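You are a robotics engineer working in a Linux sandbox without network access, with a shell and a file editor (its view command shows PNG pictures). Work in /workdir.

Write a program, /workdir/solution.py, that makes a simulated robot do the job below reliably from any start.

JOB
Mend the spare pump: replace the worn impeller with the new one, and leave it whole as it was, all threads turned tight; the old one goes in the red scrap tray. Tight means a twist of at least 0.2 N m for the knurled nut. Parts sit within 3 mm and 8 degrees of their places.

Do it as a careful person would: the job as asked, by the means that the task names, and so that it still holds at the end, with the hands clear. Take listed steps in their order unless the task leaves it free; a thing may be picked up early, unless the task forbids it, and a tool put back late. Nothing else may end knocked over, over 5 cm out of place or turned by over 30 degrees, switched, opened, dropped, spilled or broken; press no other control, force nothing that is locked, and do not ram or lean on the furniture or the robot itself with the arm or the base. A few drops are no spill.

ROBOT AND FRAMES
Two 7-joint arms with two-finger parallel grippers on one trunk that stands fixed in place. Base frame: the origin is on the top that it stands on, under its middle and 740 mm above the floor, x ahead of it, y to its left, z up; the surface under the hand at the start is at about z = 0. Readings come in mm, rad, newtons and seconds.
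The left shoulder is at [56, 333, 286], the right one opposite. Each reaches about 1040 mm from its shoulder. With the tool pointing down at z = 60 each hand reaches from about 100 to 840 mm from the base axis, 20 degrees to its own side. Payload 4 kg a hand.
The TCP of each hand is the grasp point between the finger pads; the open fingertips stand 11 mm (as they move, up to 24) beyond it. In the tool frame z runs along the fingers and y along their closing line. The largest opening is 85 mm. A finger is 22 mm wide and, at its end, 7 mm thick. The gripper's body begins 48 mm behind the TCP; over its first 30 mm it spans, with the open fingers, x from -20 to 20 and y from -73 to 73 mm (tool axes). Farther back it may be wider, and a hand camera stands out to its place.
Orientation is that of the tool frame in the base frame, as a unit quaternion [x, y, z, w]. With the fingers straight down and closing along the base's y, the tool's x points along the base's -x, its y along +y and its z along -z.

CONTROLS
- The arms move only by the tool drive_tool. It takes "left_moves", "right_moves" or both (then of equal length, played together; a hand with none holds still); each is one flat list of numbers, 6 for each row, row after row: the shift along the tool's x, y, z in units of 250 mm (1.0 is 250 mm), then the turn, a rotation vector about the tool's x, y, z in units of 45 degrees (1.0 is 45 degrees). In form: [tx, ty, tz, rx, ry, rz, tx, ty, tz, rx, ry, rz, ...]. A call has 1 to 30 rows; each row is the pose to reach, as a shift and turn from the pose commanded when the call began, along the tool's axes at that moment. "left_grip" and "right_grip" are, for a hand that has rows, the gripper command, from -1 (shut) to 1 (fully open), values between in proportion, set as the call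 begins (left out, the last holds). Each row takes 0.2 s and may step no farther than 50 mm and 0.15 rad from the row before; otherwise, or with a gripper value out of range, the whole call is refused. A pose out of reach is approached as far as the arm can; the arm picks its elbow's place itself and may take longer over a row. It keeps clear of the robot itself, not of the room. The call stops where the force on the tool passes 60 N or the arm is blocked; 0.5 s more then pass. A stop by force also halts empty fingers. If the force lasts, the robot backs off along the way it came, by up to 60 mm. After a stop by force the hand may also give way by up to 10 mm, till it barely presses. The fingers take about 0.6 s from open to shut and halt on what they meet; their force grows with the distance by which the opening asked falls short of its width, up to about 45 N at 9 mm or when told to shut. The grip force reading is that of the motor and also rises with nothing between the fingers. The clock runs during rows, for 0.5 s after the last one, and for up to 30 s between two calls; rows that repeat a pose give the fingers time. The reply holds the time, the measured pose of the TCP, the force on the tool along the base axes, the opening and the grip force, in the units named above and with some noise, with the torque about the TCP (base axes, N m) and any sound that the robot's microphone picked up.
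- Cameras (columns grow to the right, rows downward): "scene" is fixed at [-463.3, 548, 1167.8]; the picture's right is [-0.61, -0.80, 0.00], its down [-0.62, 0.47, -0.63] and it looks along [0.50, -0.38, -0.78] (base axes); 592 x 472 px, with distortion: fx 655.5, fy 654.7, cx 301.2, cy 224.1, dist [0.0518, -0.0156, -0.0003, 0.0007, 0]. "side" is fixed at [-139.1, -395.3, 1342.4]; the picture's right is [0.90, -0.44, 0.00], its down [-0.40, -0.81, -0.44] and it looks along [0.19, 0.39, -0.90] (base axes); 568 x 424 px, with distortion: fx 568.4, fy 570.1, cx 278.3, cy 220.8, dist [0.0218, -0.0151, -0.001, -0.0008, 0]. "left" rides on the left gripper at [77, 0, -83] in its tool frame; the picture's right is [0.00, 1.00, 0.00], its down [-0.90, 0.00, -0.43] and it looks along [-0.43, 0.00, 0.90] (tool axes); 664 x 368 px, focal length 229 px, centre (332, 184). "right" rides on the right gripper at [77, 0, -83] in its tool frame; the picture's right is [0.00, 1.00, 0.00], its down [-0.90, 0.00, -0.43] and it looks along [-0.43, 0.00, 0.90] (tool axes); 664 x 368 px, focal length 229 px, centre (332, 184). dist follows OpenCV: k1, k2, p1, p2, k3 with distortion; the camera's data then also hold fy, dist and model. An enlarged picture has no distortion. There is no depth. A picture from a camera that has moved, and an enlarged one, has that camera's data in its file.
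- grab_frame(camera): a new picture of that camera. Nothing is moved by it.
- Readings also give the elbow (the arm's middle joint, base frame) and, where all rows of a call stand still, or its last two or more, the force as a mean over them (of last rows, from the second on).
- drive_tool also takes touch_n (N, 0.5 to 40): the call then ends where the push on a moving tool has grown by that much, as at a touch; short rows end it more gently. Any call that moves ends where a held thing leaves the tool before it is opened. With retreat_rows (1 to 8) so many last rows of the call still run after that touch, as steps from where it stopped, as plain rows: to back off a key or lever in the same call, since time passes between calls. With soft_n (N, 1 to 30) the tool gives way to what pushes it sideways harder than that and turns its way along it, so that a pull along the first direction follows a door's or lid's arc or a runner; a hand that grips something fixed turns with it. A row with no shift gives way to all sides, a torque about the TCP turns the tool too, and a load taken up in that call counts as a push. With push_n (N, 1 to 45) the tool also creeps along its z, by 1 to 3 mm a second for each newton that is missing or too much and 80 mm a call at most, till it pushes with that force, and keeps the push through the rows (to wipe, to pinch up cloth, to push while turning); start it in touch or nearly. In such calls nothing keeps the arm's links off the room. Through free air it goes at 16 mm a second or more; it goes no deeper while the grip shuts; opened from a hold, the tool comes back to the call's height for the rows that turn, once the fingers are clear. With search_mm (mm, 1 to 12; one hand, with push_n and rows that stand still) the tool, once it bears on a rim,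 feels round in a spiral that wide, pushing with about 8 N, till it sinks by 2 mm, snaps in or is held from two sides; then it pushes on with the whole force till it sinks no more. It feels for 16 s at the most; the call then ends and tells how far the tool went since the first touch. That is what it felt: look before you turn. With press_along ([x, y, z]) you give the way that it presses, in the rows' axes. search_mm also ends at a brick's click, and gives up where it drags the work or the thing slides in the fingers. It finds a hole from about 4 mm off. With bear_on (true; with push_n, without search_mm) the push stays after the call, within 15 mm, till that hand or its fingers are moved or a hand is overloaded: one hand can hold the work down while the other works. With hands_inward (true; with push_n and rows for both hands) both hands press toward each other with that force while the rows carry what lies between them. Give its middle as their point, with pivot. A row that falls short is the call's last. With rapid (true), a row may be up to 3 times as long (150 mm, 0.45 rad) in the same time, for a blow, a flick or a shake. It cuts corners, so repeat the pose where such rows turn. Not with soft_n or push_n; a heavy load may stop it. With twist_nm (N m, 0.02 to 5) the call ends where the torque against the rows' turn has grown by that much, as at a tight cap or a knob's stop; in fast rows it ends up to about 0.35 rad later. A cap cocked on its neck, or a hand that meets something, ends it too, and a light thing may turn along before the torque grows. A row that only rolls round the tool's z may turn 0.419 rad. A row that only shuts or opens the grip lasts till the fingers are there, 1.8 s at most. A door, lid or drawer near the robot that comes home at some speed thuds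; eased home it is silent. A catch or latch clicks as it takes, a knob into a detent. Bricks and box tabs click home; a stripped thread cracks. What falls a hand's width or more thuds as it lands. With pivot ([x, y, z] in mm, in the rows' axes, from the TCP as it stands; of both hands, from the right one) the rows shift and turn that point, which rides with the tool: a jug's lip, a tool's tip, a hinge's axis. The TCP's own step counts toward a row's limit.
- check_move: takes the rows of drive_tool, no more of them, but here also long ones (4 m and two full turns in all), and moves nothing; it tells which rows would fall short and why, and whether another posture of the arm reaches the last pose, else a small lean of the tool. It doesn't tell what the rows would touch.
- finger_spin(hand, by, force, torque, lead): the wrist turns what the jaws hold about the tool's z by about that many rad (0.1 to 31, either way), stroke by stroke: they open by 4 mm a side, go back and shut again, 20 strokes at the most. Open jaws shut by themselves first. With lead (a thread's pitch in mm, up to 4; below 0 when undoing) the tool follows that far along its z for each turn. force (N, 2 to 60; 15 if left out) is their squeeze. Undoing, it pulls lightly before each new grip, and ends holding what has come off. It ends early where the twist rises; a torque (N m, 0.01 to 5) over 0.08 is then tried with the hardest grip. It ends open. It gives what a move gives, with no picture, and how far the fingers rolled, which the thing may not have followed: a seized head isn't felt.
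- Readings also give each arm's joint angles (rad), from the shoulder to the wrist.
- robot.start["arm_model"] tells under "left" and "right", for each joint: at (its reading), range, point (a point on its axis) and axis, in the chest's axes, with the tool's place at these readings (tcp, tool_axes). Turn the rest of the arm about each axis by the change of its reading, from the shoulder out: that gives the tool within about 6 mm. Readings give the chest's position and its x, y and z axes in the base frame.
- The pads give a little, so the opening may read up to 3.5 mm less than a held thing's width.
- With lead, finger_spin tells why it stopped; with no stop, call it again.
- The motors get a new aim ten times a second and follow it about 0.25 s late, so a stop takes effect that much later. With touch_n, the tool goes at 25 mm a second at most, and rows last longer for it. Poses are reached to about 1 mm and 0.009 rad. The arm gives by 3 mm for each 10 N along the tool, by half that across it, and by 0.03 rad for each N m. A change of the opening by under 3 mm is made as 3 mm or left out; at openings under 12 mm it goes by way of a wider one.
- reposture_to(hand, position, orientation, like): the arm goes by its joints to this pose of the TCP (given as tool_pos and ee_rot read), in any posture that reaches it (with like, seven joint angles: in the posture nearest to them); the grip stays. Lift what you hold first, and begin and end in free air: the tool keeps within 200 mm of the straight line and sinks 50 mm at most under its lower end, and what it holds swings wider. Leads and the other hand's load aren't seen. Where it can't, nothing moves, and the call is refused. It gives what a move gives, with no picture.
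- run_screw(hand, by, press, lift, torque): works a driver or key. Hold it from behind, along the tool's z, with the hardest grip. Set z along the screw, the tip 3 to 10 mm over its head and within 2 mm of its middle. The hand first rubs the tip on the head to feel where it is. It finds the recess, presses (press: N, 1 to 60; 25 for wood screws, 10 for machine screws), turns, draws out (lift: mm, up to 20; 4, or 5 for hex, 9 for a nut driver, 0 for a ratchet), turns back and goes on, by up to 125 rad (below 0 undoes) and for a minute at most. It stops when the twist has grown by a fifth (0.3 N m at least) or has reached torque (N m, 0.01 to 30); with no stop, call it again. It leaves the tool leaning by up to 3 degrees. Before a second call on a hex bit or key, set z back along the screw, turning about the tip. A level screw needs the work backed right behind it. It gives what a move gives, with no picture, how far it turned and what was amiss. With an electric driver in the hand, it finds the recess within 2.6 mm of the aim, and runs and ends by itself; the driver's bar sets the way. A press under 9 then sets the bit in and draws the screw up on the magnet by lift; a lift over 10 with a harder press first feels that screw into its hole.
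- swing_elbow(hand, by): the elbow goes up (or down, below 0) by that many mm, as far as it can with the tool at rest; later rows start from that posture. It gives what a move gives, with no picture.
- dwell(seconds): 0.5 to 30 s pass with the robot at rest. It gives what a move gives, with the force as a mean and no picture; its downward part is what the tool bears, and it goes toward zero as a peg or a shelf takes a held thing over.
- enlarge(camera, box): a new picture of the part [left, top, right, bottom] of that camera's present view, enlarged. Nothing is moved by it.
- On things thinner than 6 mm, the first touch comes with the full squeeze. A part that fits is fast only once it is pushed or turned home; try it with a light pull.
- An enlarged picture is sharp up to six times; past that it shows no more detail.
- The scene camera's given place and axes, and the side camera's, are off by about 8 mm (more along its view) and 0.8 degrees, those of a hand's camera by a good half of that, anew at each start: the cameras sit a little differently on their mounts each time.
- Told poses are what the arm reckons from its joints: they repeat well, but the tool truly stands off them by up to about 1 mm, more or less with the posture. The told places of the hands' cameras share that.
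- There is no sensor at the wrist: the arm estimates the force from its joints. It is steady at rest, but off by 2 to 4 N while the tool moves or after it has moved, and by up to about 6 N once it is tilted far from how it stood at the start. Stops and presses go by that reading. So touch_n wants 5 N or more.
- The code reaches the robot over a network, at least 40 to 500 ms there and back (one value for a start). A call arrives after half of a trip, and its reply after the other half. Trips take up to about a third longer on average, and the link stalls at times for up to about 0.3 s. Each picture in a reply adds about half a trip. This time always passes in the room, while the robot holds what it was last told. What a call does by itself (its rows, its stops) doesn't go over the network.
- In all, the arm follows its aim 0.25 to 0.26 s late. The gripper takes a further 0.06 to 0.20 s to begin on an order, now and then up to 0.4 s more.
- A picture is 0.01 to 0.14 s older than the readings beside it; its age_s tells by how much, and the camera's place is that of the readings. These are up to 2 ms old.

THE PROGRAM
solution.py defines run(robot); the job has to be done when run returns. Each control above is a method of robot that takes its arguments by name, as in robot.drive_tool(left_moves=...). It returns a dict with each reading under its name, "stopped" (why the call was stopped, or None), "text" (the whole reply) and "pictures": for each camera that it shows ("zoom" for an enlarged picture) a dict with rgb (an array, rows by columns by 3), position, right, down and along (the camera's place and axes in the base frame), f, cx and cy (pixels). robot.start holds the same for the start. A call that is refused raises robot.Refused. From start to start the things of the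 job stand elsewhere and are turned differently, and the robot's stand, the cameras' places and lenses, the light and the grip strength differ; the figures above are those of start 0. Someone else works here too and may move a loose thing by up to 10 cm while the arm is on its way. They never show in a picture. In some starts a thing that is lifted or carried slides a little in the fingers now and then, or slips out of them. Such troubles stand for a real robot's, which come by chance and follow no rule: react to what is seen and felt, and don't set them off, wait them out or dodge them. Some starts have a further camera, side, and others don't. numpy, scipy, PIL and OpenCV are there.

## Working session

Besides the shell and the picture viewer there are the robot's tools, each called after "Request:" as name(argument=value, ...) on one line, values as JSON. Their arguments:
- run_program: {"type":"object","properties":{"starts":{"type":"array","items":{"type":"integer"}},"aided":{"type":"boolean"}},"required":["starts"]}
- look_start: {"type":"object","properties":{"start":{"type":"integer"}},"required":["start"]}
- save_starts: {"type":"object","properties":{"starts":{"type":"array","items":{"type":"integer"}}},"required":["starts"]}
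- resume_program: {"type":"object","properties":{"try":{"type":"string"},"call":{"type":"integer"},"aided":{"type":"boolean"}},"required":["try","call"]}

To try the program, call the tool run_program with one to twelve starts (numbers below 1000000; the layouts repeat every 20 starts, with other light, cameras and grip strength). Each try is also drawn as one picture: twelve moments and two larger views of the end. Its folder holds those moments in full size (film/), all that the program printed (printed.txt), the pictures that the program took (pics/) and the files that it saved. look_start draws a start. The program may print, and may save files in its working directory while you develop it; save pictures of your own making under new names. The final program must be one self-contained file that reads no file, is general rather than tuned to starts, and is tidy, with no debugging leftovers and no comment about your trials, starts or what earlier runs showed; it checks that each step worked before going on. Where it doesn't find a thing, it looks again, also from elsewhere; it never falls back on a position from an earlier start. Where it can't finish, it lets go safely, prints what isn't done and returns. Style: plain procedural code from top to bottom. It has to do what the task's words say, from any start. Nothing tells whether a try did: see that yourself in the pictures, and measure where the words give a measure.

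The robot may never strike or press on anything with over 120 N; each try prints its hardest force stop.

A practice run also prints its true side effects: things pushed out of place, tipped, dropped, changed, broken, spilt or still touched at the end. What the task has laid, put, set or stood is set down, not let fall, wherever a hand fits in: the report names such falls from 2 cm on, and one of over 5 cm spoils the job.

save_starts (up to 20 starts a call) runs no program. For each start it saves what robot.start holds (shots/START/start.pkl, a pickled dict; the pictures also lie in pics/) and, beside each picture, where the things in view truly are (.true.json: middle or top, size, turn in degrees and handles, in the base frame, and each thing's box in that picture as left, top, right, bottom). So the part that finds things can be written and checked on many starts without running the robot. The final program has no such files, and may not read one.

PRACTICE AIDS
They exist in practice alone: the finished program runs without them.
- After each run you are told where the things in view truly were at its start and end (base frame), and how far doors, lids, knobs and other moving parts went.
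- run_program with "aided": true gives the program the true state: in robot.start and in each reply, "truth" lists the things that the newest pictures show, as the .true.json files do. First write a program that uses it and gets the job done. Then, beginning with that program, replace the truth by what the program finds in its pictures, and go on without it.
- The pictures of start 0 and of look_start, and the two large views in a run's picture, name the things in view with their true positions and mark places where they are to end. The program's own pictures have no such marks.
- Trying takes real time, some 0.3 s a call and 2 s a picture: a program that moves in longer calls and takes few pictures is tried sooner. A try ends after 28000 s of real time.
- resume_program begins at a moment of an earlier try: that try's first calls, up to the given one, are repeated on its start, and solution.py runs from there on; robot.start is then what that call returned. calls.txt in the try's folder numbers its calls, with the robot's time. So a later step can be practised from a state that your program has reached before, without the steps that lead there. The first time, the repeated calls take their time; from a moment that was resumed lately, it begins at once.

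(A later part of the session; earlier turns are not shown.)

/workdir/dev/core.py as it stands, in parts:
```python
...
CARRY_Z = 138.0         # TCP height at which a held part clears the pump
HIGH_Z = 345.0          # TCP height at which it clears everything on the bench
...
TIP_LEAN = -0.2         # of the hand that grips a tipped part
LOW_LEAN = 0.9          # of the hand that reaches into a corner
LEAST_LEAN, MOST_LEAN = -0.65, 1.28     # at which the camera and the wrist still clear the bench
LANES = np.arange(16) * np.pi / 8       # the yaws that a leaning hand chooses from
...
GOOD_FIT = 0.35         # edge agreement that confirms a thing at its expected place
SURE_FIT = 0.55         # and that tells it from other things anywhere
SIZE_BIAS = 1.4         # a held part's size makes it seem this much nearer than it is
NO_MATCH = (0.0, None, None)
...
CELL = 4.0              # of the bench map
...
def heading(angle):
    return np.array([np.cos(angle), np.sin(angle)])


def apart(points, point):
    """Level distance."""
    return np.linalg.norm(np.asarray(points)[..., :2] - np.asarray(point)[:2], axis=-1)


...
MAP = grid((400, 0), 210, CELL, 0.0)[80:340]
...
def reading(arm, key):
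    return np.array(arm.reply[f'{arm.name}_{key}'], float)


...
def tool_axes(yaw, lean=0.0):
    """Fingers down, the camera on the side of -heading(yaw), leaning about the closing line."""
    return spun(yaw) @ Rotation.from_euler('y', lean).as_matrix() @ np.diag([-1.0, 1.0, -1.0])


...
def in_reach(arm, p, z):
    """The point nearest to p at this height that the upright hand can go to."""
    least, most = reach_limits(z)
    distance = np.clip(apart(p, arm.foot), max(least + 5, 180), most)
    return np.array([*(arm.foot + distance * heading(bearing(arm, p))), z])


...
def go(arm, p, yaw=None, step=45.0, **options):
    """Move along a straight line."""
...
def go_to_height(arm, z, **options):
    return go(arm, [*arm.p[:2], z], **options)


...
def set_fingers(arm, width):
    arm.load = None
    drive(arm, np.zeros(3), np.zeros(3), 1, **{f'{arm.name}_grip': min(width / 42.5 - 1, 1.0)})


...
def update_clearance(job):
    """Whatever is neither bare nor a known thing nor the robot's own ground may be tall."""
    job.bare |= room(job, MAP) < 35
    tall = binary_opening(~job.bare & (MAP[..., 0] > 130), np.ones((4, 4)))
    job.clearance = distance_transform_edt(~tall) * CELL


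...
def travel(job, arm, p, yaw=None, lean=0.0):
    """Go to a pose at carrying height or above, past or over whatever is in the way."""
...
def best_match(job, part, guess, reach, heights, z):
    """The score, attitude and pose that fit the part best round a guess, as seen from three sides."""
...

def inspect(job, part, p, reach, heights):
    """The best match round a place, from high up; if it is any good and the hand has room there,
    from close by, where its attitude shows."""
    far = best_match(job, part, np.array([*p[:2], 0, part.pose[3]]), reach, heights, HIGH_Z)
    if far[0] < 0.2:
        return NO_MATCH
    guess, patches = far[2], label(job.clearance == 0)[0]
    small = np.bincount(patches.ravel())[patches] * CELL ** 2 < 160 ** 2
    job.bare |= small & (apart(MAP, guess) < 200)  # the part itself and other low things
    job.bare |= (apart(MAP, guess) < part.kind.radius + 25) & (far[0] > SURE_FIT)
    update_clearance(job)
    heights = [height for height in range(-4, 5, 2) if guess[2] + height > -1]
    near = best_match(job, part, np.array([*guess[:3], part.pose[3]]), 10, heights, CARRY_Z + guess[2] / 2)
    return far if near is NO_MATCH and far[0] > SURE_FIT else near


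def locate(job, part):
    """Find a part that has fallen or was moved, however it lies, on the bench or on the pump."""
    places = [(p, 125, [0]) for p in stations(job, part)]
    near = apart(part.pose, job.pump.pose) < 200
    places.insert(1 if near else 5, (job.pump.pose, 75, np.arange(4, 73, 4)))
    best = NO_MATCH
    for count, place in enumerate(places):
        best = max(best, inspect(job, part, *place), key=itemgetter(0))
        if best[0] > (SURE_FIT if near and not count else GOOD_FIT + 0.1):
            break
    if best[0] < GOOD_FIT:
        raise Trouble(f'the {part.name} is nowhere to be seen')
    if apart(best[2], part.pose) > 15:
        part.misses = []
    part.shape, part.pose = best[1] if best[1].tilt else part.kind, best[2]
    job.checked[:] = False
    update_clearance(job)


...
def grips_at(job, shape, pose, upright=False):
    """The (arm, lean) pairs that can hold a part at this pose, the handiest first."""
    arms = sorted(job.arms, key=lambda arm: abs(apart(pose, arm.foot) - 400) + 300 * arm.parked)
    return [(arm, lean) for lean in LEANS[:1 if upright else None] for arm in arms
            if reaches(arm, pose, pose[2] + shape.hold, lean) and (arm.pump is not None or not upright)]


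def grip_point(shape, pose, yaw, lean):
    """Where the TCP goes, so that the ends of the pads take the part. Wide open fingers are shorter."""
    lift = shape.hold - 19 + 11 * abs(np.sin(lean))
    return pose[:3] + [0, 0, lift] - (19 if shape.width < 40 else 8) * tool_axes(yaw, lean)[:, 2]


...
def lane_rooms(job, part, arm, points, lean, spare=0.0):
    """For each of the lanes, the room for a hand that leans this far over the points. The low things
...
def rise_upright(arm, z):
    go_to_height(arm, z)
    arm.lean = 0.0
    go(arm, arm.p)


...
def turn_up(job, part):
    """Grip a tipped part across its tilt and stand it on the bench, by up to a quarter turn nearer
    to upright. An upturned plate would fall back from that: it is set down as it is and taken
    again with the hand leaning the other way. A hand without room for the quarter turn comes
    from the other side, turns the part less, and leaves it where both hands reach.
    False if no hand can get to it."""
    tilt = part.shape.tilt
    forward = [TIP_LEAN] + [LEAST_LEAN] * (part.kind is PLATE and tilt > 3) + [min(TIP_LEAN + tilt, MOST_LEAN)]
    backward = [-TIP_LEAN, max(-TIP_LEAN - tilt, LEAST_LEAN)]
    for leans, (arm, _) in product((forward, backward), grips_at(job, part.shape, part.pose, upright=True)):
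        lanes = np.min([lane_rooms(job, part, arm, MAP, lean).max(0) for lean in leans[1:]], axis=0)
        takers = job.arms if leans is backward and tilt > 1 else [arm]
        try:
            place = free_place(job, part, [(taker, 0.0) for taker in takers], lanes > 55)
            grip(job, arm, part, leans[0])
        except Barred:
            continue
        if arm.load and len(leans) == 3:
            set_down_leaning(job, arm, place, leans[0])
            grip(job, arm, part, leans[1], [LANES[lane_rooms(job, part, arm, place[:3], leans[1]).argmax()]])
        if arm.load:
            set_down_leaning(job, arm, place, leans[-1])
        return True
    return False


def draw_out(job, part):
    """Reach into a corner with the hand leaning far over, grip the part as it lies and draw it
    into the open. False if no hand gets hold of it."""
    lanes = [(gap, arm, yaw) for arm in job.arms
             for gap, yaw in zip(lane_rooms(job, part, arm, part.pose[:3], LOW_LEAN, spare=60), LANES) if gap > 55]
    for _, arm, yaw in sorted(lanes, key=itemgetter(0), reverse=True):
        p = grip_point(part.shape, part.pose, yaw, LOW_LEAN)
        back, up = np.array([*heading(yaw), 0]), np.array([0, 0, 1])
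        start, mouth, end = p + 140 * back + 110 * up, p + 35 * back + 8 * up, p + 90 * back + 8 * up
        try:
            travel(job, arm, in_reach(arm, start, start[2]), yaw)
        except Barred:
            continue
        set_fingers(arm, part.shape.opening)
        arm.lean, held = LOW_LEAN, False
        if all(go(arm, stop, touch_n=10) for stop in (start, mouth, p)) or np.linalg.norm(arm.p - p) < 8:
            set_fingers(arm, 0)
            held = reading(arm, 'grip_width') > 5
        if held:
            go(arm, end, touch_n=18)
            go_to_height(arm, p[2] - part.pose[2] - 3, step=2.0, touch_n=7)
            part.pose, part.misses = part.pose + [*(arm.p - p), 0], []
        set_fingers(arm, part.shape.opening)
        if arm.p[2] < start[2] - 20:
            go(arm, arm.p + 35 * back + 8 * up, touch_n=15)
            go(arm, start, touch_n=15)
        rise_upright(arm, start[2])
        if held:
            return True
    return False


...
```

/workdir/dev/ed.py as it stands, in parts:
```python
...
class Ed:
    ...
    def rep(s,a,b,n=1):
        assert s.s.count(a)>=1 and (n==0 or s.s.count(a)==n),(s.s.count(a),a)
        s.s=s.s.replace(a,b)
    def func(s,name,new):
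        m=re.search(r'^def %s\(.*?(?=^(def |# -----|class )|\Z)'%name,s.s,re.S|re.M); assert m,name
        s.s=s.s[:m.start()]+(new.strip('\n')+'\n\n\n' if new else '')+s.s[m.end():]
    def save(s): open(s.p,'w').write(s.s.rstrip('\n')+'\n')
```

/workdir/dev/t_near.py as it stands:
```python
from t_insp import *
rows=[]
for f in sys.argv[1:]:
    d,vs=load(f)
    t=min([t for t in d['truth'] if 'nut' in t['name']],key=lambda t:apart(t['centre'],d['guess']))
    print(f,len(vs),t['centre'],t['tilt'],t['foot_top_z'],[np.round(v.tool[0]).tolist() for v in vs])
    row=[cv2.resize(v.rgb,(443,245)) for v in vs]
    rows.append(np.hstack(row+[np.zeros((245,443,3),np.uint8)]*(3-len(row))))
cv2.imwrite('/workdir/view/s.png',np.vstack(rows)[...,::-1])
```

View /workdir/view/s.png

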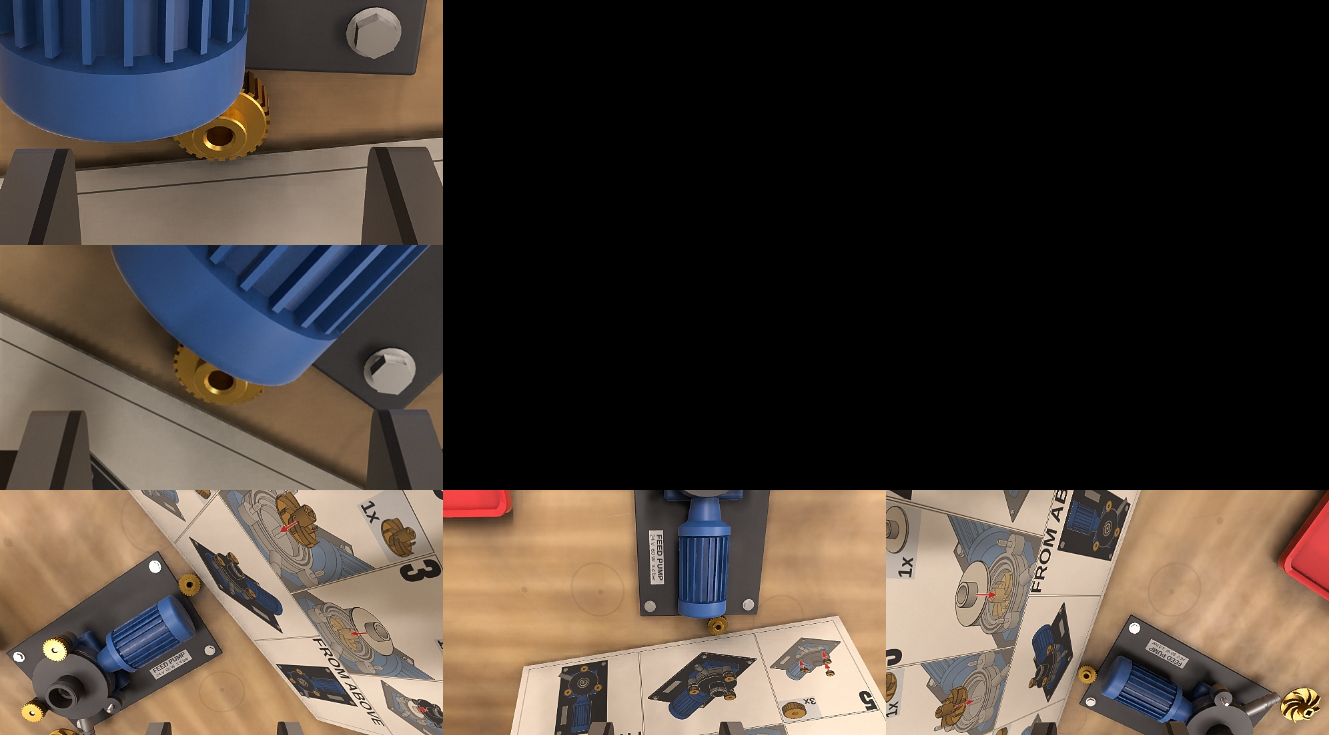

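```bash
cd /workdir; cat dev/L; dev/L 054_start182 835 900 170 | head -70; ls runs/054_start182/*.pkl | grep state
```

```text
#!/bin/bash
# L run a b [width] [filter]
awk -v a=$2 -v b=$3 '$1>=a && $1<=b' /workdir/runs/$1/log.txt | sed 's/; the commanded pose.*//; s/np.float64//g; s/  */ /g; s/stopped in row \([0-9]*\) ([a-z]* hand): the /STOP\1 /; s/force on the tool changed by as much as was asked/touch/; s/torque grew by the amount asked/twist/; s/drive \[0.0 0.0 0.0 0.0\]/-/; s/ j[-0-9./]* / /' | grep -v "${5:-XXXX}" | cut -c1-${4:-200}
 835 2326.7 . l - -> [ 208.9 -204.6 137.6] y174.0 F [ 0.0 1.9 -0.3] T-0.01 w25.6 
 835 2326.7 DROP 1 [209.0 -205.1 138.0 0.0] [ 2.3 -5.8]
 836 2328.1 . l drive [0.0 0.0 0.0 0.1] {'left_grip': -0.11} -> [ 208.9 -204.6 137.6] y174.0 F [-0.1 1.7 0.3] T-0.01 w38.5 
 836 2328.1 > recover knurled nut 
 837 2329.1 . l - {'left_grip': -0.11} -> [ 208.9 -204.6 137.6] y174.0 F [0.0 1.6 0.2] T-0.01 w38.5 
 837 2329.1 > locate knurled nut
 838 2333.5 . l repos -> [ 222.5 -252.1 344.7] y105.4 F [-0.3 -0.6 -0.2] T-0.05 w38.5 
 841 2341.1 . l repos -> [ 244.1 -168.8 345.0] y-134.2 F [-1.2 -0.2 0.0] T0.01 w38.5 
 844 2354.6 . l repos -> [ 161.1 -191.9 344.5] y-14.5 F [-0.5 1.7 -0.8] T0.10 w38.5 
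 846 2354.6 inspect knurled nut [ 208.8 -204.2] 1 -> 0.71 3.1 [119.2 -317.8 -0.0 69.8] true [118.0 -319.0 0.0 83.0] 180 7s
 846 2354.6 REFUSED reposture_to it found no way there; nothing moved {'hand': 'left', 'position': [123.69072010116608, -366.6495548588075, 137.99999965374212]}
 846 2354.6 REFUSED reposture_to it found no way there; nothing moved {'hand': 'left', 'position': [159.90330685332043, -288.6847231964464, 137.99999965374212]}
 846 2354.6 REFUSED reposture_to it found no way there; nothing moved {'hand': 'left', 'position': [73.94087716010806, -296.5437808971524, 137.99999965374212]}
 846 2354.6 REFUSED reposture_to it found no way there; nothing moved {'hand': 'left', 'position': [164.67635966836806, -338.5782370771718, 137.99999965374212]}
 846 2354.6 REFUSED reposture_to it found no way there; nothing moved {'hand': 'left', 'position': [78.29429417496134, -346.4756597005397, 137.99999965374212]}
 846 2354.6 inspect knurled nut [ 119.2 -317.8] 3 -> 0.00 None None true None None 0s
 846 2354.6 > turn_up knurled nut
 846 2354.6 > free_place knurled nut 
 847 2375.3 . l repos -> [388.2 -63.6 345.1] y129.9 F [-1.2 -0.7 -1.1] T-0.01 w38.5 
 849 2378.2 . l repos -> [ 144.1 -196.0 345.1] y98.9 F [0.0 0.2 0.3] T0.05 w38.5 
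 850 2378.2 < free_place [388.0 -64.0 0.0 0.0]
 850 2378.2 > grip left knurled nut -0.2
 850 2378.2 REFUSED reposture_to it found no way there; nothing moved {'hand': 'left', 'position': [122.963317173664, -318.23965156691594, 138.0]}
 850 2378.2 REFUSED reposture_to it found no way there; nothing moved {'hand': 'left', 'position': [122.80291867849468, -316.5629794546888, 138.0]}
 850 2378.2 REFUSED reposture_to it found no way there; nothing moved {'hand': 'left', 'position': [121.92919373747345, -315.12299272676023, 138.0]}
 850 2378.2 REFUSED reposture_to it found no way there; nothing moved {'hand': 'left', 'position': [122.37845295303664, -319.8191739290883, 138.0]}
 850 2378.2 REFUSED reposture_to it found no way there; nothing moved {'hand': 'left', 'position': [120.51610604985113, -314.2064010858083, 138.0]}
 850 2378.2 REFUSED reposture_to it found no way there; nothing moved {'hand': 'left', 'position': [121.16477587240004, -320.98705448510003, 138.0]}
 850 2378.2 REFUSED reposture_to it found no way there; nothing moved {'hand': 'left', 'position': [119.56393607212519, -321.51076144803716, 138.0]}
 850 2378.2 REFUSED reposture_to it found no way there; nothing moved {'hand': 'left', 'position': [117.89467003378516, -321.28602172654274, 138.0]}
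 850 2378.2 REFUSED reposture_to it found no way there; nothing moved {'hand': 'left', 'position': [116.48933829950198, -320.3575823015992, 138.0]}
 850 2378.2 REFUSED reposture_to it found no way there; nothing moved {'hand': 'left', 'position': [117.30302976665813, -314.50015443824964, 138.0]}
 850 2378.2 REFUSED reposture_to it found no way there; nothing moved {'hand': 'left', 'position': [116.07957691849516, -315.6577900361365, 138.0]}
 850 2378.2 REFUSED reposture_to it found no way there; nothing moved {'hand': 'left', 'position': [115.48145393264271, -317.23233947739504, 138.0]}
 850 2378.2 REFUSED reposture_to it found no way there; nothing moved {'hand': 'left', 'position': [115.6277505618829, -318.9103008432929, 138.0]}
 850 2378.2 ! grip Barred('the left hand has no way to the knurled nut')
 850 2378.2 > free_place knurled nut 
 850 2378.2 < free_place [388.0 -64.0 0.0 0.0]
 850 2378.2 > grip left knurled nut 0.2
 850 2378.2 REFUSED reposture_to it found no way there; nothing moved {'hand': 'left', 'position': [115.47721949686073, -317.26379097068417, 138.0]}
 850 2378.2 REFUSED reposture_to it found no way there; nothing moved {'hand': 'left', 'position': [115.63761799203004, -318.9404630829113, 138.0]}
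 850 2378.2 REFUSED reposture_to it found no way there; nothing moved {'hand': 'left', 'position': [116.51134293305127, -320.3804498108399, 138.0]}
 850 2378.2 REFUSED reposture_to it found no way there; nothing moved {'hand': 'left', 'position': [116.06208371748808, -315.6842686085118, 138.0]}
 850 2378.2 REFUSED reposture_to it found no way there; nothing moved {'hand': 'left', 'position': [117.92443062067359, -321.2970414517918, 138.0]}
 850 2378.2 REFUSED reposture_to it found no way there; nothing moved {'hand': 'left', 'position': [117.27576079812468, -314.5163880525001, 138.0]}
 850 2378.2 REFUSED reposture_to it found no way there; nothing moved {'hand': 'left', 'position': [118.87660059839953, -313.99268108956295, 138.0]}
 850 2378.2 REFUSED reposture_to it found no way there; nothing moved {'hand': 'left', 'position': [120.54586663673956, -314.21742081105737, 138.0]}
 850 2378.2 REFUSED reposture_to it found no way there; nothing moved {'hand': 'left', 'position': [121.95119837102274, -315.1458602360009, 138.0]}
 850 2378.2 REFUSED reposture_to it found no way there; nothing moved {'hand': 'left', 'position': [121.1375069038666, -321.00328809935047, 138.0]}
 850 2378.2 REFUSED reposture_to it found no way there; nothing moved {'hand': 'left', 'position': [122.36095975202956, -319.84565250146363, 138.0]}
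 850 2378.2 REFUSED reposture_to it found no way there; nothing moved {'hand': 'left', 'position': [122.95908273788201, -318.27110306020506, 138.0]}
 850 2378.2 REFUSED reposture_to it found no way there; nothing moved {'hand': 'left', 'position': [122.81278610864182, -316.59314169430723, 138.0]}
 850 2378.2 ! grip Barred('the left hand has no way to the knurled nut')
 850 2378.2 < turn_up False
 850 2378.2 > draw_out knurled nut
 851 2390.0 . l repos -> [ 119.0 -162.8 136.0] y89.8 F [-1.1 0.8 -0.8] T-0.09 w38.5 
 852 2390.9 . l - {'left_grip': -0.11} -> [ 119.2 -163.0 136.5] y89.9 F [-1.1 0.6 -0.8] T-0.09 w38.5 
 853 2393.5 . l drive [-0.0 -0.0 0.0 0.0] {'touch_n': 10} -> [ 119.8 -162.7 136.9] y89.9 F [-1.9 0.9 2.0] T0.38 w38.5 
 854 2400.7 . l drive [-14.6 -0.0 145.7 0.0] {'touch_n': 10} -> [ 119.3 -267.7 34.6] y90.1 F [-1.2 2.6 2.8] T0.15 w38.5 
 855 2401.7 . l drive [15.5 -0.0 32.4 0.0] {'touch_n': 10} -> [ 119.3 -267.6 34.4] y90.0 F [-1.5 2.4 2.6] T0.19 w38.5 {'left hand out of reach, approached as far as the a
 856 2402.6 . l - {'left_grip': -0.11} -> [ 119.3 -267.7 34.5] y90.0 F [-1.1 2.7 2.5] T0.14 w38.5 
 857 2404.9 . l drive [-15.5 0.0 -32.4 -0.1] {'touch_n': 15} -> [ 119.0 -232.7 42.9] y90.0 F [-1.2 -1.9 2.7] T0.19 w38.5 
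 858 2410.3 . l drive [ 30.3 0.1 -113.1 -0.0] {'touch_n': 15} -> [ 119.6 -163.0 136.2] y90.1 F [-1.3 1.6 1.6] T0.12 w38.5 
 859 2411.2 . l drive [ 0.0 0.0 0.0 -0.0] -> [ 119.6 -163.2 136.2] y90.0 F [-1.4 1.7 1.9] T0.13 w38.5 
 860 2413.9 . l - -> [ 119.2 -163.0 137.4] y89.9 F [-1.8 1.3 -0.1] T0.08 w38.5 
 861 2416.1 . l repos -> [ 178.4 -174.7 135.9] y67.6 F [-1.8 0.9 0.1] T0.08 w38.5 
 862 2417.0 . l - {'left_grip': -0.11} -> [ 178.4 -174.8 136.2] y67.6 F [-1.8 1.0 0.1] T0.08 w38.5 
 863 2419.4 . l drive [ 0.0 -0.0 0.0 0.0] {'touch_n': 10} -> [ 178.6 -174.5 136.6] y67.4 F [-0.5 -0.5 2.2] T0.03 w38.5 
 864 2426.0 . l drive [-14.6 -0.0 145.7 0.0] {'touch_n': 10} -> [ 138.0 -271.4 33.7] y67.4 F [-2.2 1.6 2.9] T0.18 w38.5 
 865 2427.6 . l drive [15.5 0.0 32.4 0.0] {'touch_n': 10} -> [ 130.4 -290.8 29.2] y67.4 F [-1.5 0.8 2.6] T0.16 w38.5 {'left hand out of reach, approached as far as the ar
runs/054_start182/state_0083_locate_work.pkl
runs/054_start182/state_0146_take_off.pkl
runs/054_start182/state_0217_take_off.pkl
runs/054_start182/state_0245_take_off.pkl
runs/054_start182/state_0360_take_off.pkl
runs/054_start182/state_0426_take_off.pkl
runs/054_start182/state_0512_take_off.pkl
runs/054_start182/state_0577_take_off.pkl
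runs/054_start182/state_0665_take_off.pkl
runs/054_start182/state_0735_take_off.pkl
runs/054_start182/state_0824_take_off.pkl
runs/054_start182/state_0874_end.pkl
```

```bash
cd /workdir; dev/L 054_start192 279 440 150 'REFUSED' | sed -n 30,110p
```

```text
 327 807.9 . r repos -> [201.3 101.5 137.6] y-108.4 F [-1.9 -0.2 1.6] T-0.15 w38.1 
 329 814.5 . r repos -> [136.4 42.7 138.2] y12.1 F [ 0.7 0.4 -1.1] T-0.14 w38.1 
 331 826.8 . r repos -> [218.4 15.8 138.0] y131.8 F [ 0.1 -0.9 -0.1] T-0.07 w38.1 
 332 826.8 inspect knurled nut [185.5 53.5] 3 -> 0.70 0.0 [185.6 53.7 -0.0 -81.4] true [185.0 54.0 0.0 0.0] 0 4s
 332 826.8 FOUND [185.6 53.7 -0.0 -81.4]
 332 826.8 > take_off knurled nut
 332 826.8 > pick_up knurled nut [236.1 203.1 56.0 0.0]
 332 826.8 > grip right knurled nut 0.0
 333 837.1 . r repos -> [185.3 53.3 137.4] y-108.1 F [ 0.6 -0.4 -0.6] T-0.09 w38.1 
 335 838.1 . r - {'right_grip': -0.11} -> [185.4 53.4 137.6] y-108.1 F [ 0.7 -0.4 -0.6] T-0.09 w38.1 
 336 838.1 fit nut guess [185.6 53.7 -0.0 -81.4] -> [185.9 53.4 0.0 -81.4] score 0.62 err [0.9 -0.6 0.0 0.0] tilt 0
 337 842.8 . r drive [ -0.2 0.3 111.0 0.0] {'touch_n': 10} -> [185.8 53.6 52.7] y-108.1 F [-0.2 1.0 3.4] T-0.11 w38.1 STOP3 touch
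 338 843.8 . r drive [ -0.2 0.0 -85.3 -0.0] -> [185.9 53.2 137.3] y-108.1 F [-0.1 -0.1 -0.5] T-0.09 w38.1 
 338 843.8 < grip False
 338 843.8 > grip right knurled nut 0.0
 339 847.2 . r repos -> [185.8 53.4 137.8] y-159.5 F [-0.1 0.7 -0.2] T-0.13 w38.1 
 341 848.1 . r - {'right_grip': -0.11} -> [186.0 53.5 138.0] y-159.5 F [ 0.0 0.7 -0.1] T-0.13 w38.1 
 342 848.1 fit nut guess [185.9 53.4 0.0 -81.4] -> [185.4 53.8 0.0 -81.4] score 0.58 err [0.4 -0.2 0.0 0.0] tilt 0
 343 852.8 . r drive [ -0.3 -0.6 111.0 0.0] {'touch_n': 10} -> [184.8 53.2 52.8] y-159.8 F [-0.6 -0.4 2.0] T-0.19 w38.4 STOP3 touch
 344 853.8 . r drive [ 0.0 0.0 -85.2 0.0] -> [186.0 52.8 137.5] y-159.9 F [-0.1 1.2 0.8] T-0.08 w38.1 
 344 853.8 < grip False
 344 853.8 > grip right knurled nut 0.0
 345 859.7 . r repos -> [185.7 53.2 137.8] y-56.6 F [ 1.1 -0.8 0.2] T-0.12 w38.1 
 347 860.6 . r - {'right_grip': -0.11} -> [185.6 53.3 137.9] y-56.6 F [ 1.1 -0.8 0.2] T-0.12 w38.1 
 348 860.6 fit nut guess [185.4 53.8 0.0 -81.4] -> [185.8 53.4 0.0 -81.4] score 0.59 err [0.8 -0.6 0.0 0.0] tilt 0
 349 865.3 . r drive [ -0.5 0.1 111.0 0.0] {'touch_n': 10} -> [185.4 53.7 52.8] y-56.6 F [-0.1 -0.6 2.1] T-0.14 w38.1 STOP3 touch
 350 866.4 . r drive [ -0.3 0.2 -85.2 -0.0] -> [185.6 53.2 137.4] y-56.6 F [ 0.3 0.7 -1.0] T-0.06 w38.1 
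 350 866.4 < grip False
 350 866.4 > draw_out knurled nut
 350 866.4 < draw_out False
 350 866.4 > grip right knurled nut 0.0
 351 869.7 . r repos -> [185.7 53.4 138.4] y-108.0 F [ 0.1 0.2 -0.4] T-0.16 w38.1 
 353 870.6 . r - {'right_grip': -0.11} -> [185.7 53.4 138.4] y-108.0 F [ 0.2 0.2 -0.4] T-0.15 w38.1 
 354 870.6 fit nut guess [185.8 53.4 0.0 -81.4] -> [186.0 53.5 0.0 -81.4] score 0.61 err [1.0 -0.5 0.0 0.0] tilt 0
 355 875.3 . r drive [ 0.2 0.2 111.0 0.0] {'touch_n': 10} -> [185.8 53.3 52.5] y-108.0 F [ 0.2 -1.2 0.5] T-0.07 w38.1 STOP3 touch
 356 876.3 . r drive [ -0.3 0.2 -85.5 -0.0] -> [186.2 52.7 137.8] y-108.0 F [ 0.1 0.8 -1.4] T-0.18 w38.1 
 356 876.3 < grip False
 356 876.3 > grip right knurled nut 0.0
 357 879.7 . r repos -> [185.7 53.5 137.8] y-159.6 F [ 0.1 -0.3 -0.7] T-0.10 w38.1 
 359 880.6 . r - {'right_grip': -0.11} -> [185.7 53.5 137.7] y-159.6 F [ 0.1 -0.3 -0.7] T-0.09 w38.1 
 360 880.6 fit nut guess [186.0 53.5 0.0 -81.4] -> [185.6 53.7 0.0 -81.4] score 0.57 err [0.6 -0.3 0.0 0.0] tilt 0
 361 885.3 . r drive [ -0.3 -0.2 111.0 0.0] {'touch_n': 10} -> [185.9 53.9 52.7] y-159.6 F [-0.9 -1.4 1.9] T-0.15 w38.4 STOP3 touch
 362 886.3 . r drive [ 0.2 0.0 -85.3 0.0] -> [185.9 53.0 137.9] y-159.6 F [-0.3 -0.3 -1.0] T-0.12 w38.1 
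 362 886.3 < grip False
 362 886.3 > grip right knurled nut 0.0
 363 892.3 . r repos -> [185.6 53.7 138.2] y-56.7 F [-0.5 -0.5 0.0] T-0.15 w38.1 
 365 893.2 . r - {'right_grip': -0.11} -> [185.6 53.7 138.2] y-56.7 F [-0.5 -0.4 0.0] T-0.15 w38.1 
 366 893.2 fit nut guess [185.6 53.7 0.0 -81.4] -> [185.7 53.5 0.0 -81.4] score 0.63 err [0.7 -0.5 0.0 0.0] tilt 0
 367 897.9 . r drive [ -0.2 -0.0 111.0 0.0] {'touch_n': 10} -> [185.9 53.6 52.5] y-56.7 F [-0.3 0.1 3.1] T-0.04 w38.4 STOP3 touch
 368 898.9 . r drive [ -0.2 0.1 -85.5 -0.0] -> [186.0 53.4 138.2] y-56.7 F [ 0.1 1.6 -0.8] T0.00 w38.1 
 368 898.9 < grip False
 368 898.9 > grip right knurled nut 0.0
 369 902.2 . r repos -> [185.9 53.4 137.7] y-108.1 F [-1.4 0.3 -0.4] T0.00 w38.1 
 371 903.2 . r - {'right_grip': -0.11} -> [186.0 53.4 137.7] y-108.0 F [-1.4 0.2 -0.4] T0.00 w38.1 
 372 903.2 fit nut guess [185.7 53.5 0.0 -81.4] -> [185.7 53.5 0.0 -81.4] score 0.60 err [0.7 -0.5 0.0 0.0] tilt 0
 373 907.8 . r drive [ -0.0 -0.1 111.0 0.0] {'touch_n': 10} -> [186.1 53.2 52.5] y-108.0 F [-0.1 1.2 2.1] T-0.03 w38.1 STOP3 touch
 374 909.0 . r drive [ -0.2 0.0 -85.5 -0.0] -> [184.9 53.2 138.5] y-108.0 F [ 0.7 0.7 -0.7] T-0.20 w38.1 
 374 909.0 < grip False
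 374 909.0 > draw_out knurled nut
 374 909.0 < draw_out False
 374 909.0 > grip right knurled nut 0.0
 375 912.4 . r repos -> [185.7 53.1 137.6] y-159.8 F [0.0 0.5 1.2] T-0.11 w38.1 
 377 913.3 . r - {'right_grip': -0.11} -> [185.6 53.1 137.6] y-159.8 F [0.0 0.5 1.2] T-0.10 w38.1 
 378 913.3 fit nut guess [185.7 53.5 0.0 -81.4] -> [185.3 53.5 0.0 -81.4] score 0.58 err [0.3 -0.5 0.0 0.0] tilt 0
 379 918.0 . r drive [ -0.4 -0.1 111.0 0.0] {'touch_n': 10} -> [185.6 53.5 52.5] y-159.8 F [-0.5 -0.8 2.1] T-0.15 w38.4 STOP3 touch
 380 919.0 . r drive [ 0.1 0.2 -85.5 0.0] -> [184.9 52.8 138.1] y-159.8 F [ 0.4 1.1 -0.4] T-0.20 w38.1 
 380 919.0 < grip False
 380 919.0 > grip right knurled nut 0.0
 381 924.9 . r repos -> [185.1 53.1 137.9] y-56.5 F [ 1.0 0.5 -0.1] T-0.03 w38.1 
 383 925.9 . r - {'right_grip': -0.11} -> [185.0 53.0 137.9] y-56.5 F [ 1.0 0.5 -0.1] T-0.04 w38.1 
 384 925.9 fit nut guess [185.3 53.5 0.0 -81.4] -> [185.8 53.4 0.0 -81.4] score 0.63 err [0.8 -0.6 0.0 0.0] tilt 0
 385 930.6 . r drive [ -0.4 0.3 111.0 0.0] {'touch_n': 10} -> [186.5 53.4 52.6] y-56.5 F [0.0 0.6 1.6] T-0.16 w38.1 STOP3 touch
 386 931.6 . r drive [ 0.0 0.0 -85.4 0.0] -> [185.6 53.1 137.9] y-56.4 F [-0.8 1.1 -1.0] T-0.03 w38.1 
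 386 931.6 < grip False
 386 931.6 > grip right knurled nut 0.0
 387 935.0 . r repos -> [186.0 53.5 137.9] y-108.0 F [-0.8 0.2 -0.5] T-0.10 w38.1 
 389 935.9 . r - {'right_grip': -0.11} -> [186.0 53.5 137.8] y-108.0 F [-0.9 0.2 -0.5] T-0.10 w38.1 
 390 935.9 fit nut guess [185.8 53.4 0.0 -81.4] -> [185.6 53.4 0.0 -81.4] score 0.60 err [0.6 -0.6 0.0 0.0] tilt 0
 391 940.6 . r drive [ -0.0 -0.2 111.0 0.0] {'touch_n': 10} -> [185.6 53.5 52.8] y-108.2 F [-0.3 -0.2 2.0] T-0.11 w38.1 STOP3 touch
 392 941.6 . r drive [ -0.1 -0.1 -85.2 0.0] -> [185.1 52.6 137.4] y-108.3 F [-0.9 -0.9 -0.3] T-0.10 w38.1 
 392 941.6 < grip False
```

```bash
cd /workdir/dev; ls ../runs/054_start192/insp_03* ../runs/054_start187/insp_01* ../runs/054_start187/insp_02*| tr '\n' ' '
```

```text
../runs/054_start187/insp_0183.pkl ../runs/054_start187/insp_0189.pkl ../runs/054_start187/insp_0213.pkl ../runs/054_start187/insp_0219.pkl ../runs/054_start187/insp_0248.pkl ../runs/054_start187/insp_0254.pkl ../runs/054_start192/insp_0308.pkl ../runs/054_start192/insp_0313.pkl ../runs/054_start192/insp_0316.pkl ../runs/054_start192/insp_0325.pkl ../runs/054_start192/insp_0332.pkl 
```

```bash
cd /workdir/dev; python3 t_near.py ../runs/054_start187/insp_0183.pkl ../runs/054_start187/insp_0189.pkl ../runs/054_start192/insp_0325.pkl ../runs/054_start192/insp_0332.pkl; cd ..; dev/L 054_start187 189 250 150 'REFUSED' | head -50
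```

```text
../runs/054_start187/insp_0183.pkl 3 [214.0, 143.0, 12.0] 180 [4.0, 19.0] [[290.0, 141.0, 345.0], [259.0, 222.0, 345.0], [204.0, 156.0, 345.0]]
../runs/054_start187/insp_0189.pkl 3 [214.0, 143.0, 12.0] 180 [4.0, 19.0] [[246.0, 104.0, 138.0], [231.0, 190.0, 138.0], [165.0, 135.0, 138.0]]
../runs/054_start192/insp_0325.pkl 3 [308.0, 57.0, 8.0] 0 [0.0, 15.0] [[339.0, 50.0, 345.0], [259.0, 15.0, 345.0], [329.0, -36.0, 345.0]]
../runs/054_start192/insp_0332.pkl 3 [185.0, 54.0, 8.0] 0 [0.0, 15.0] [[201.0, 102.0, 138.0], [136.0, 43.0, 138.0], [218.0, 16.0, 138.0]]
 189 442.9 inspect knurled nut [213.9 142.7] 3 -> 0.63 3.1 [213.9 142.5 4.0 -104.9] true [214.0 143.0 4.0 131.0] 180 4s
 189 442.9 > turn_up knurled nut
 189 442.9 > free_place knurled nut 
 189 442.9 ! free_place Barred('there is no free place for the knurled nut')
 189 442.9 > free_place knurled nut 
 190 460.2 . l repos -> [276.1 -7.8 344.5] y122.4 F [-0.4 -1.1 -0.4] T0.04 w38.4 
 191 460.2 < free_place [276.0 -8.0 0.0 0.0]
 191 460.2 > grip right knurled nut 0.2
 192 463.0 . l repos -> [172.8 153.3 470.2] y122.4 F [-0.1 0.1 1.5] T0.06 w38.4 
 193 469.0 . l repos -> [164.8 512.4 469.8] y-120.3 F [-1.2 -0.4 0.9] T0.04 w38.4 
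 194 472.0 . r repos -> [ 237.6 -358.2 438.9] y151.7 F [-0.3 -0.9 -1.4] T0.11 w85.1 
 195 475.5 . r repos -> [ 187.4 -184.8 407.5] y-170.0 F [0.1 0.0 0.2] T0.17 w85.1 
 196 477.7 . r repos -> [199.1 -20.8 376.2] y-172.2 F [-0.7 -0.1 -0.5] T0.12 w85.1 
 197 479.7 . r repos -> [210.0 143.1 344.8] y174.5 F [-0.6 -1.7 -1.3] T0.13 w85.1 
 198 482.4 . r repos -> [209.7 143.1 137.7] y174.6 F [-2.4 -2.5 -1.0] T0.11 w85.1 
 200 484.1 . r - {'right_grip': -0.11} -> [209.9 143.1 137.8] y174.4 F [-2.3 -2.6 -0.8] T0.12 w38.4 
 201 484.1 fit nut/3.1 guess [213.9 142.5 4.0 -104.9] -> [213.9 143.4 4.0 -104.9] score 0.62 err [-0.1 0.4 0.0 0.0] tilt 180
 202 488.8 . r drive [-21.5 -0.9 105.0 0.0] {'touch_n': 10} -> [209.7 143.7 62.8] y174.4 F [-0.1 0.7 0.3] T-0.15 w38.7 STOP3 touch
 203 489.9 . r drive [ 15.1 0.5 -73.7 0.1] -> [209.9 142.7 138.0] y174.5 F [-0.3 -1.1 -1.7] T0.08 w38.4 
 203 489.9 < grip False
 203 489.9 < turn_up True
 204 490.9 . r - {'right_grip': -0.11} -> [210.4 142.3 137.7] y174.5 F [ 0.3 -1.0 -1.7] T0.12 w38.4 
 204 490.9 > locate knurled nut
 205 496.3 . r repos -> [228.9 190.7 345.0] y-108.3 F [ 0.5 0.5 -1.3] T0.05 w38.4 
 208 503.8 . r repos -> [164.6 132.6 345.1] y12.1 F [-1.4 -0.5 -1.2] T-0.07 w38.4 
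 211 517.1 . r repos -> [246.8 106.1 344.6] y131.7 F [-0.6 -0.4 -0.6] T0.18 w38.4 
 213 517.1 inspect knurled nut [213.9 143.4] 1 -> 0.85 0.0 [213.9 143.6 -0.0 -104.9] true [214.0 143.0 4.0 131.0] 180 6s
 214 530.7 . r repos -> [228.9 190.9 138.0] y-108.0 F [-0.3 0.7 -0.8] T-0.01 w38.4 
 216 537.8 . r repos -> [165.1 133.0 138.2] y12.4 F [-0.9 0.2 0.6] T0.03 w38.4 
 218 550.5 . r repos -> [247.1 106.1 137.7] y131.7 F [-0.2 -1.2 0.2] T0.29 w38.4 
 219 550.5 inspect knurled nut [213.9 143.6] 3 -> 0.63 3.1 [213.9 143.3 4.0 -104.9] true [214.0 143.0 4.0 131.0] 180 3s
 219 550.5 > turn_up knurled nut
 219 550.5 > free_place knurled nut 
 219 550.5 ! free_place Barred('there is no free place for the knurled nut')
 219 550.5 > free_place knurled nut 
 220 563.6 . r repos -> [247.3 106.2 345.3] y131.8 F [-0.4 1.2 -0.9] T0.01 w38.4 
 221 570.3 . r repos -> [ 142.8 -137.5 470.1] y-113.3 F [-0.9 0.4 -2.3] T-0.06 w38.4 
 222 576.6 . r repos -> [ 165.4 -511.9 469.9] y120.1 F [-1.1 -0.7 -1.7] T0.12 w38.4 
 223 579.1 . l repos -> [227.6 395.7 438.5] y-158.6 F [-0.8 -0.4 0.4] T0.31 w38.4 
 224 582.1 . l repos -> [221.8 251.1 407.9] y154.2 F [-0.4 1.0 1.0] T0.17 w38.4 
 225 584.0 . l repos -> [248.5 121.7 376.4] y132.2 F [-0.3 0.6 -1.5] T0.11 w38.4 
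 226 585.7 . l repos -> [275.4 -8.2 344.8] y122.5 F [-1.2 1.2 -0.7] T0.13 w38.4 
 227 585.7 < free_place [276.0 -8.0 0.0 0.0]
 227 585.7 > grip right knurled nut 0.2
 228 588.4 . l repos -> [173.1 153.8 469.7] y122.5 F [-1.4 -1.1 -1.3] T0.16 w38.4 
 229 594.3 . l repos -> [165.1 511.8 470.0] y-120.3 F [0.5 0.0 0.8] T0.27 w38.4 
 230 597.4 . r repos -> [ 237.5 -358.5 386.7] y164.4 F [ 1.1 -2.8 -0.3] T0.28 w38.4 
 231 600.8 . r repos -> [ 188.0 -185.8 303.8] y-144.6 F [-0.3 -0.9 -0.8] T0.10 w38.4 
 232 602.9 . r repos -> [200.0 -22.4 220.8] y-134.2 F [-1.1 0.3 -0.1] T0.26 w38.4 
 233 605.0 . r repos -> [211.1 141.0 137.4] y-133.7 F [0.4 1.4 0.4] T-0.01 w38.4 
```

View /workdir/view/s.png

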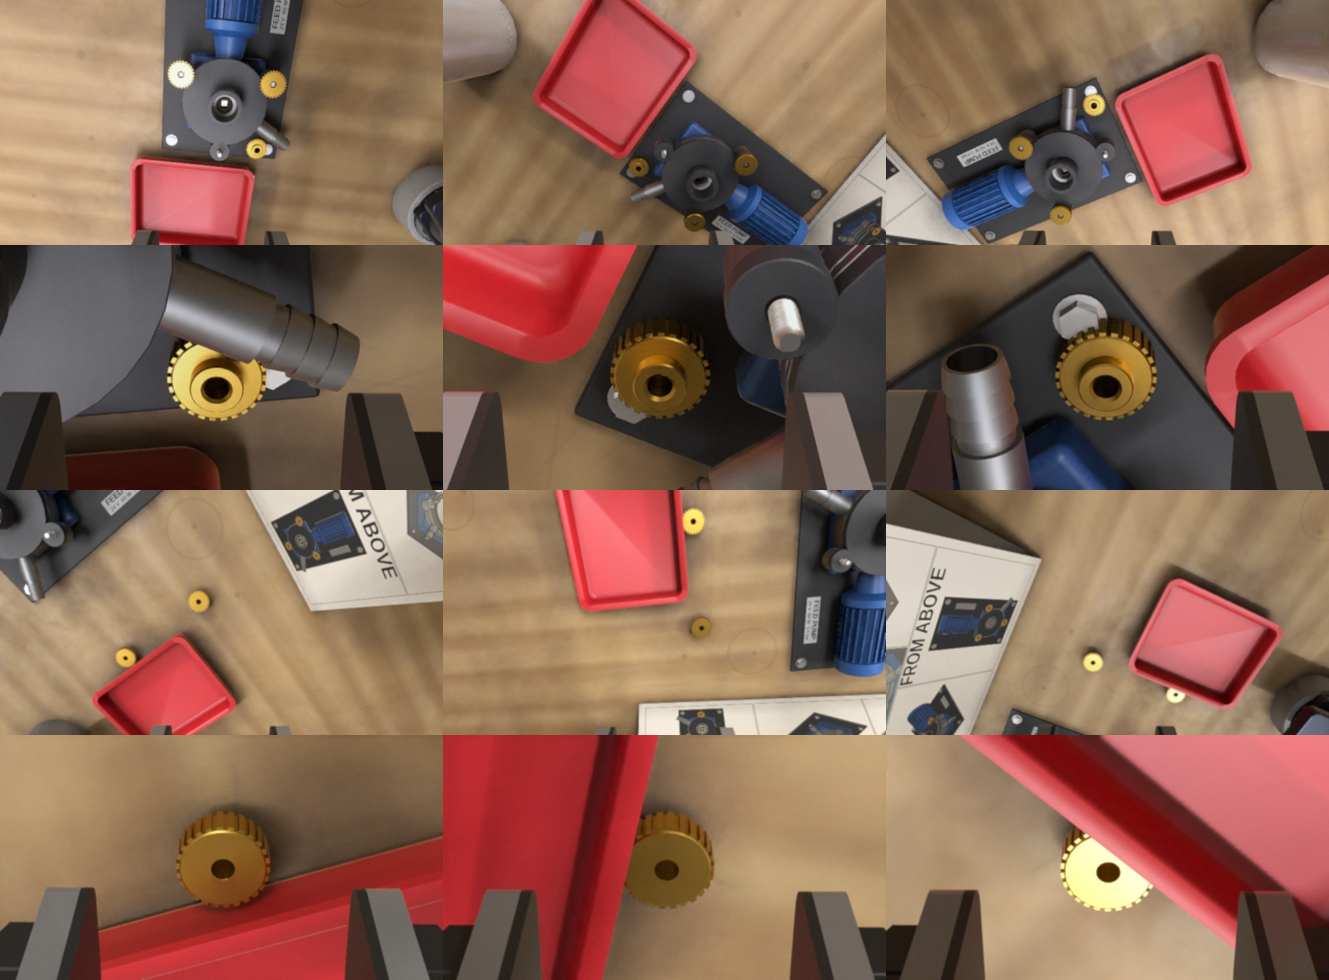

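```bash
cd /workdir/dev; cat ed.py; cat > edit10.py <<'E'
from ed import Ed
e=Ed()
e.rep("LOW_LEAN = 0.9          # of the hand that reaches into a corner\n","CORNER_LEANS = (0.9, 0.4, -0.4)         # of the hand that reaches into a corner\n",1)
e.func('inspect','''def inspect(job, part, p, reach, heights):
    """The best match round a place. If it is any good, closer pictures tell its attitude: from low
    down or, where the hand has no room or no clear view there, from high up."""
    rough, _, guess = best_match(job, part, np.array([*p[:2], 0, part.pose[3]]), reach, heights, HIGH_Z)
    if rough < 0.2:
        return NO_MATCH
    patches = label(job.clearance == 0)[0]
    small = np.bincount(patches.ravel())[patches] * CELL ** 2 < 160 ** 2
    job.bare |= small & (apart(MAP, guess) < 200)  # the part itself and other low things
    job.bare |= (apart(MAP, guess) < part.kind.radius + 25) & (rough > SURE_FIT)
    update_clearance(job)
    guess[3], heights = part.pose[3], [height for height in range(-4, 5, 2) if guess[2] + height > -1]
    best = best_match(job, part, guess, 10, heights, CARRY_Z + guess[2] / 2)
    if best[0] < FAIR_FIT and rough > GOOD_FIT:
        return max(best, best_match(job, part, guess, 10, heights, HIGH_Z), key=itemgetter(0))
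    return best
''')
e.rep("SURE_FIT = 0.55         # and that tells it from other things anywhere\n","FAIR_FIT = 0.45         # that ends the search for a lost part\nSURE_FIT = 0.55         # and that tells a thing from others anywhere\n",1)
e.rep("else GOOD_FIT + 0.1):","else FAIR_FIT):",1)
e.rep("""    for leans, (arm, _) in product((forward, backward), grips_at(job, part.shape, part.pose, upright=True)):
""","""    arms = {arm.name: arm for arm, _ in grips_at(job, part.shape, part.pose)}
    for leans, arm in product((forward, backward), arms.values()):
""",1)
e.func('draw_out','''def draw_out(job, part):
    """Reach into a corner from its open side with a leaning hand, grip the part as it lies and draw it
    into the open. False if no hand gets hold of it."""
    ways = [(gap + 40 * abs(lean), arm, yaw, lean) for arm, lean in product(job.arms, CORNER_LEANS)
            for gap, yaw in zip(lane_rooms(job, part, arm, part.pose[:3], lean, spare=60), LANES) if gap > 55]
    for _, arm, yaw, lean in sorted(ways, key=itemgetter(0), reverse=True)[:12]:
        p, along = grip_point(part.shape, part.pose, yaw, lean), tool_axes(yaw, lean)[:, 2]
        out = np.array([*(np.sign(lean) * heading(yaw)), 0])
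        mouth, end = p + 35 * out + [0, 0, 8], p + 90 * out + [0, 0, 8]
        start = mouth + along * 110 / along[2]
        try:
            travel(job, arm, in_reach(arm, start, start[2]), yaw)
        except Barred:
            continue
        set_fingers(arm, part.shape.opening)
        arm.lean, held = lean, False
        if all(go(arm, stop, touch_n=10) for stop in (start, mouth, p)) or np.linalg.norm(arm.p - p) < 8:
            set_fingers(arm, 0)
            held = reading(arm, 'grip_width') > 5
        if held:
            go(arm, end, touch_n=18)
            go_to_height(arm, p[2] - part.pose[2] - 3, step=2.0, touch_n=7)
            part.pose, part.misses = part.pose + [*(arm.p - p), 0], []
        set_fingers(arm, part.shape.opening)
        go(arm, arm.p + (mouth - p) * (held or apart(arm.p, p) < 30), touch_n=15)
        go(arm, arm.p + along * (start[2] - arm.p[2]) / along[2], touch_n=15)
        rise_upright(arm, start[2])
        if held:
            return True
    return False
''')
e.save()
E
python3 edit10.py; grep -n "LOW_LEAN" core.py; ls ../runs/054_start192/state* ../runs/054_start185/state* ../runs/054_start181/state* ../runs/054_start187/state* | tr '\n' ' '; grep -n "DROP" ../runs/054_start192/log.txt | head -5; head -5 ../runs/054_start192/calls.txt; sed -n 275,285p ../runs/054_start192/calls.txt
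```

```text
import re
class Ed:
    def __init__(s,p='/workdir/dev/core.py'): s.p=p; s.s=open(p).read()
    def rep(s,a,b,n=1):
        assert s.s.count(a)>=1 and (n==0 or s.s.count(a)==n),(s.s.count(a),a)
        s.s=s.s.replace(a,b)
    def func(s,name,new):
        m=re.search(r'^def %s\(.*?(?=^(def |# -----|class )|\Z)'%name,s.s,re.S|re.M); assert m,name
        s.s=s.s[:m.start()]+(new.strip('\n')+'\n\n\n' if new else '')+s.s[m.end():]
    def save(s): open(s.p,'w').write(s.s.rstrip('\n')+'\n')
../runs/054_start181/state_0072_locate_work.pkl ../runs/054_start181/state_0157_take_off.pkl ../runs/054_start181/state_0725_take_off.pkl ../runs/054_start181/state_0902_take_off.pkl ../runs/054_start181/state_1088_take_off.pkl ../runs/054_start181/state_1231_take_off.pkl ../runs/054_start181/state_1339_take_off.pkl ../runs/054_start181/state_1511_end.pkl ../runs/054_start185/state_0068_locate_work.pkl ../runs/054_start185/state_0131_take_off.pkl ../runs/054_start185/state_0245_take_off.pkl ../runs/054_start185/state_0357_take_off.pkl ../runs/054_start185/state_0504_take_off.pkl ../runs/054_start185/state_0631_take_off.pkl ../runs/054_start185/state_0808_take_off.pkl ../runs/054_start185/state_0991_end.pkl ../runs/054_start187/state_0092_locate_work.pkl ../runs/054_start187/state_0161_take_off.pkl ../runs/054_start187/state_0823_take_off.pkl ../runs/054_start187/state_1104_take_off.pkl ../runs/054_start187/state_1319_take_off.pkl ../runs/054_start187/state_1388_take_off.pkl ../runs/054_start187/state_1534_take_off.pkl ../runs/054_start187/state_1538_end.pkl ../runs/054_start192/state_0068_locate_work.pkl ../runs/054_start192/state_0175_take_off.pkl ../runs/054_start192/state_0268_take_off.pkl ../runs/054_start192/state_0332_take_off.pkl ../runs/054_start192/state_0501_take_off.pkl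 ../runs/054_start192/state_0594_take_off.pkl ../runs/054_start192/state_0687_take_off.pkl ../runs/054_start192/state_0726_end.pkl 347: 279  609.5  DROP 2 [229.7 198.2 138.0 0.0] [-8.1 -4.7]
610: 512 1187.3  DROP 0 [223.4 292.2 138.0 0.0] [-14.5  -4.2]
697: 605 1479.9  DROP 0 [237.2 295.1 138.0 0.0] [-0.6 -1.3]
795: 700 1742.5  DROP 0 [237.6 295.5 138.0 0.0] [-0.3 -0.9]
1 1.3 s drive_tool
2 2.9 s drive_tool
3 11.6 s reposture_to
4 14.0 s reposture_to
5 14.8 s drive_tool
275 601.8 s drive_tool
276 603.2 s drive_tool
277 604.5 s drive_tool
278 608.7 s reposture_to
279 609.5 s drive_tool
280 610.8 s drive_tool
281 611.6 s drive_tool
282 615.5 s reposture_to
283 615.6 s enlarge
284 615.9 s enlarge
285 622.5 s reposture_to
```

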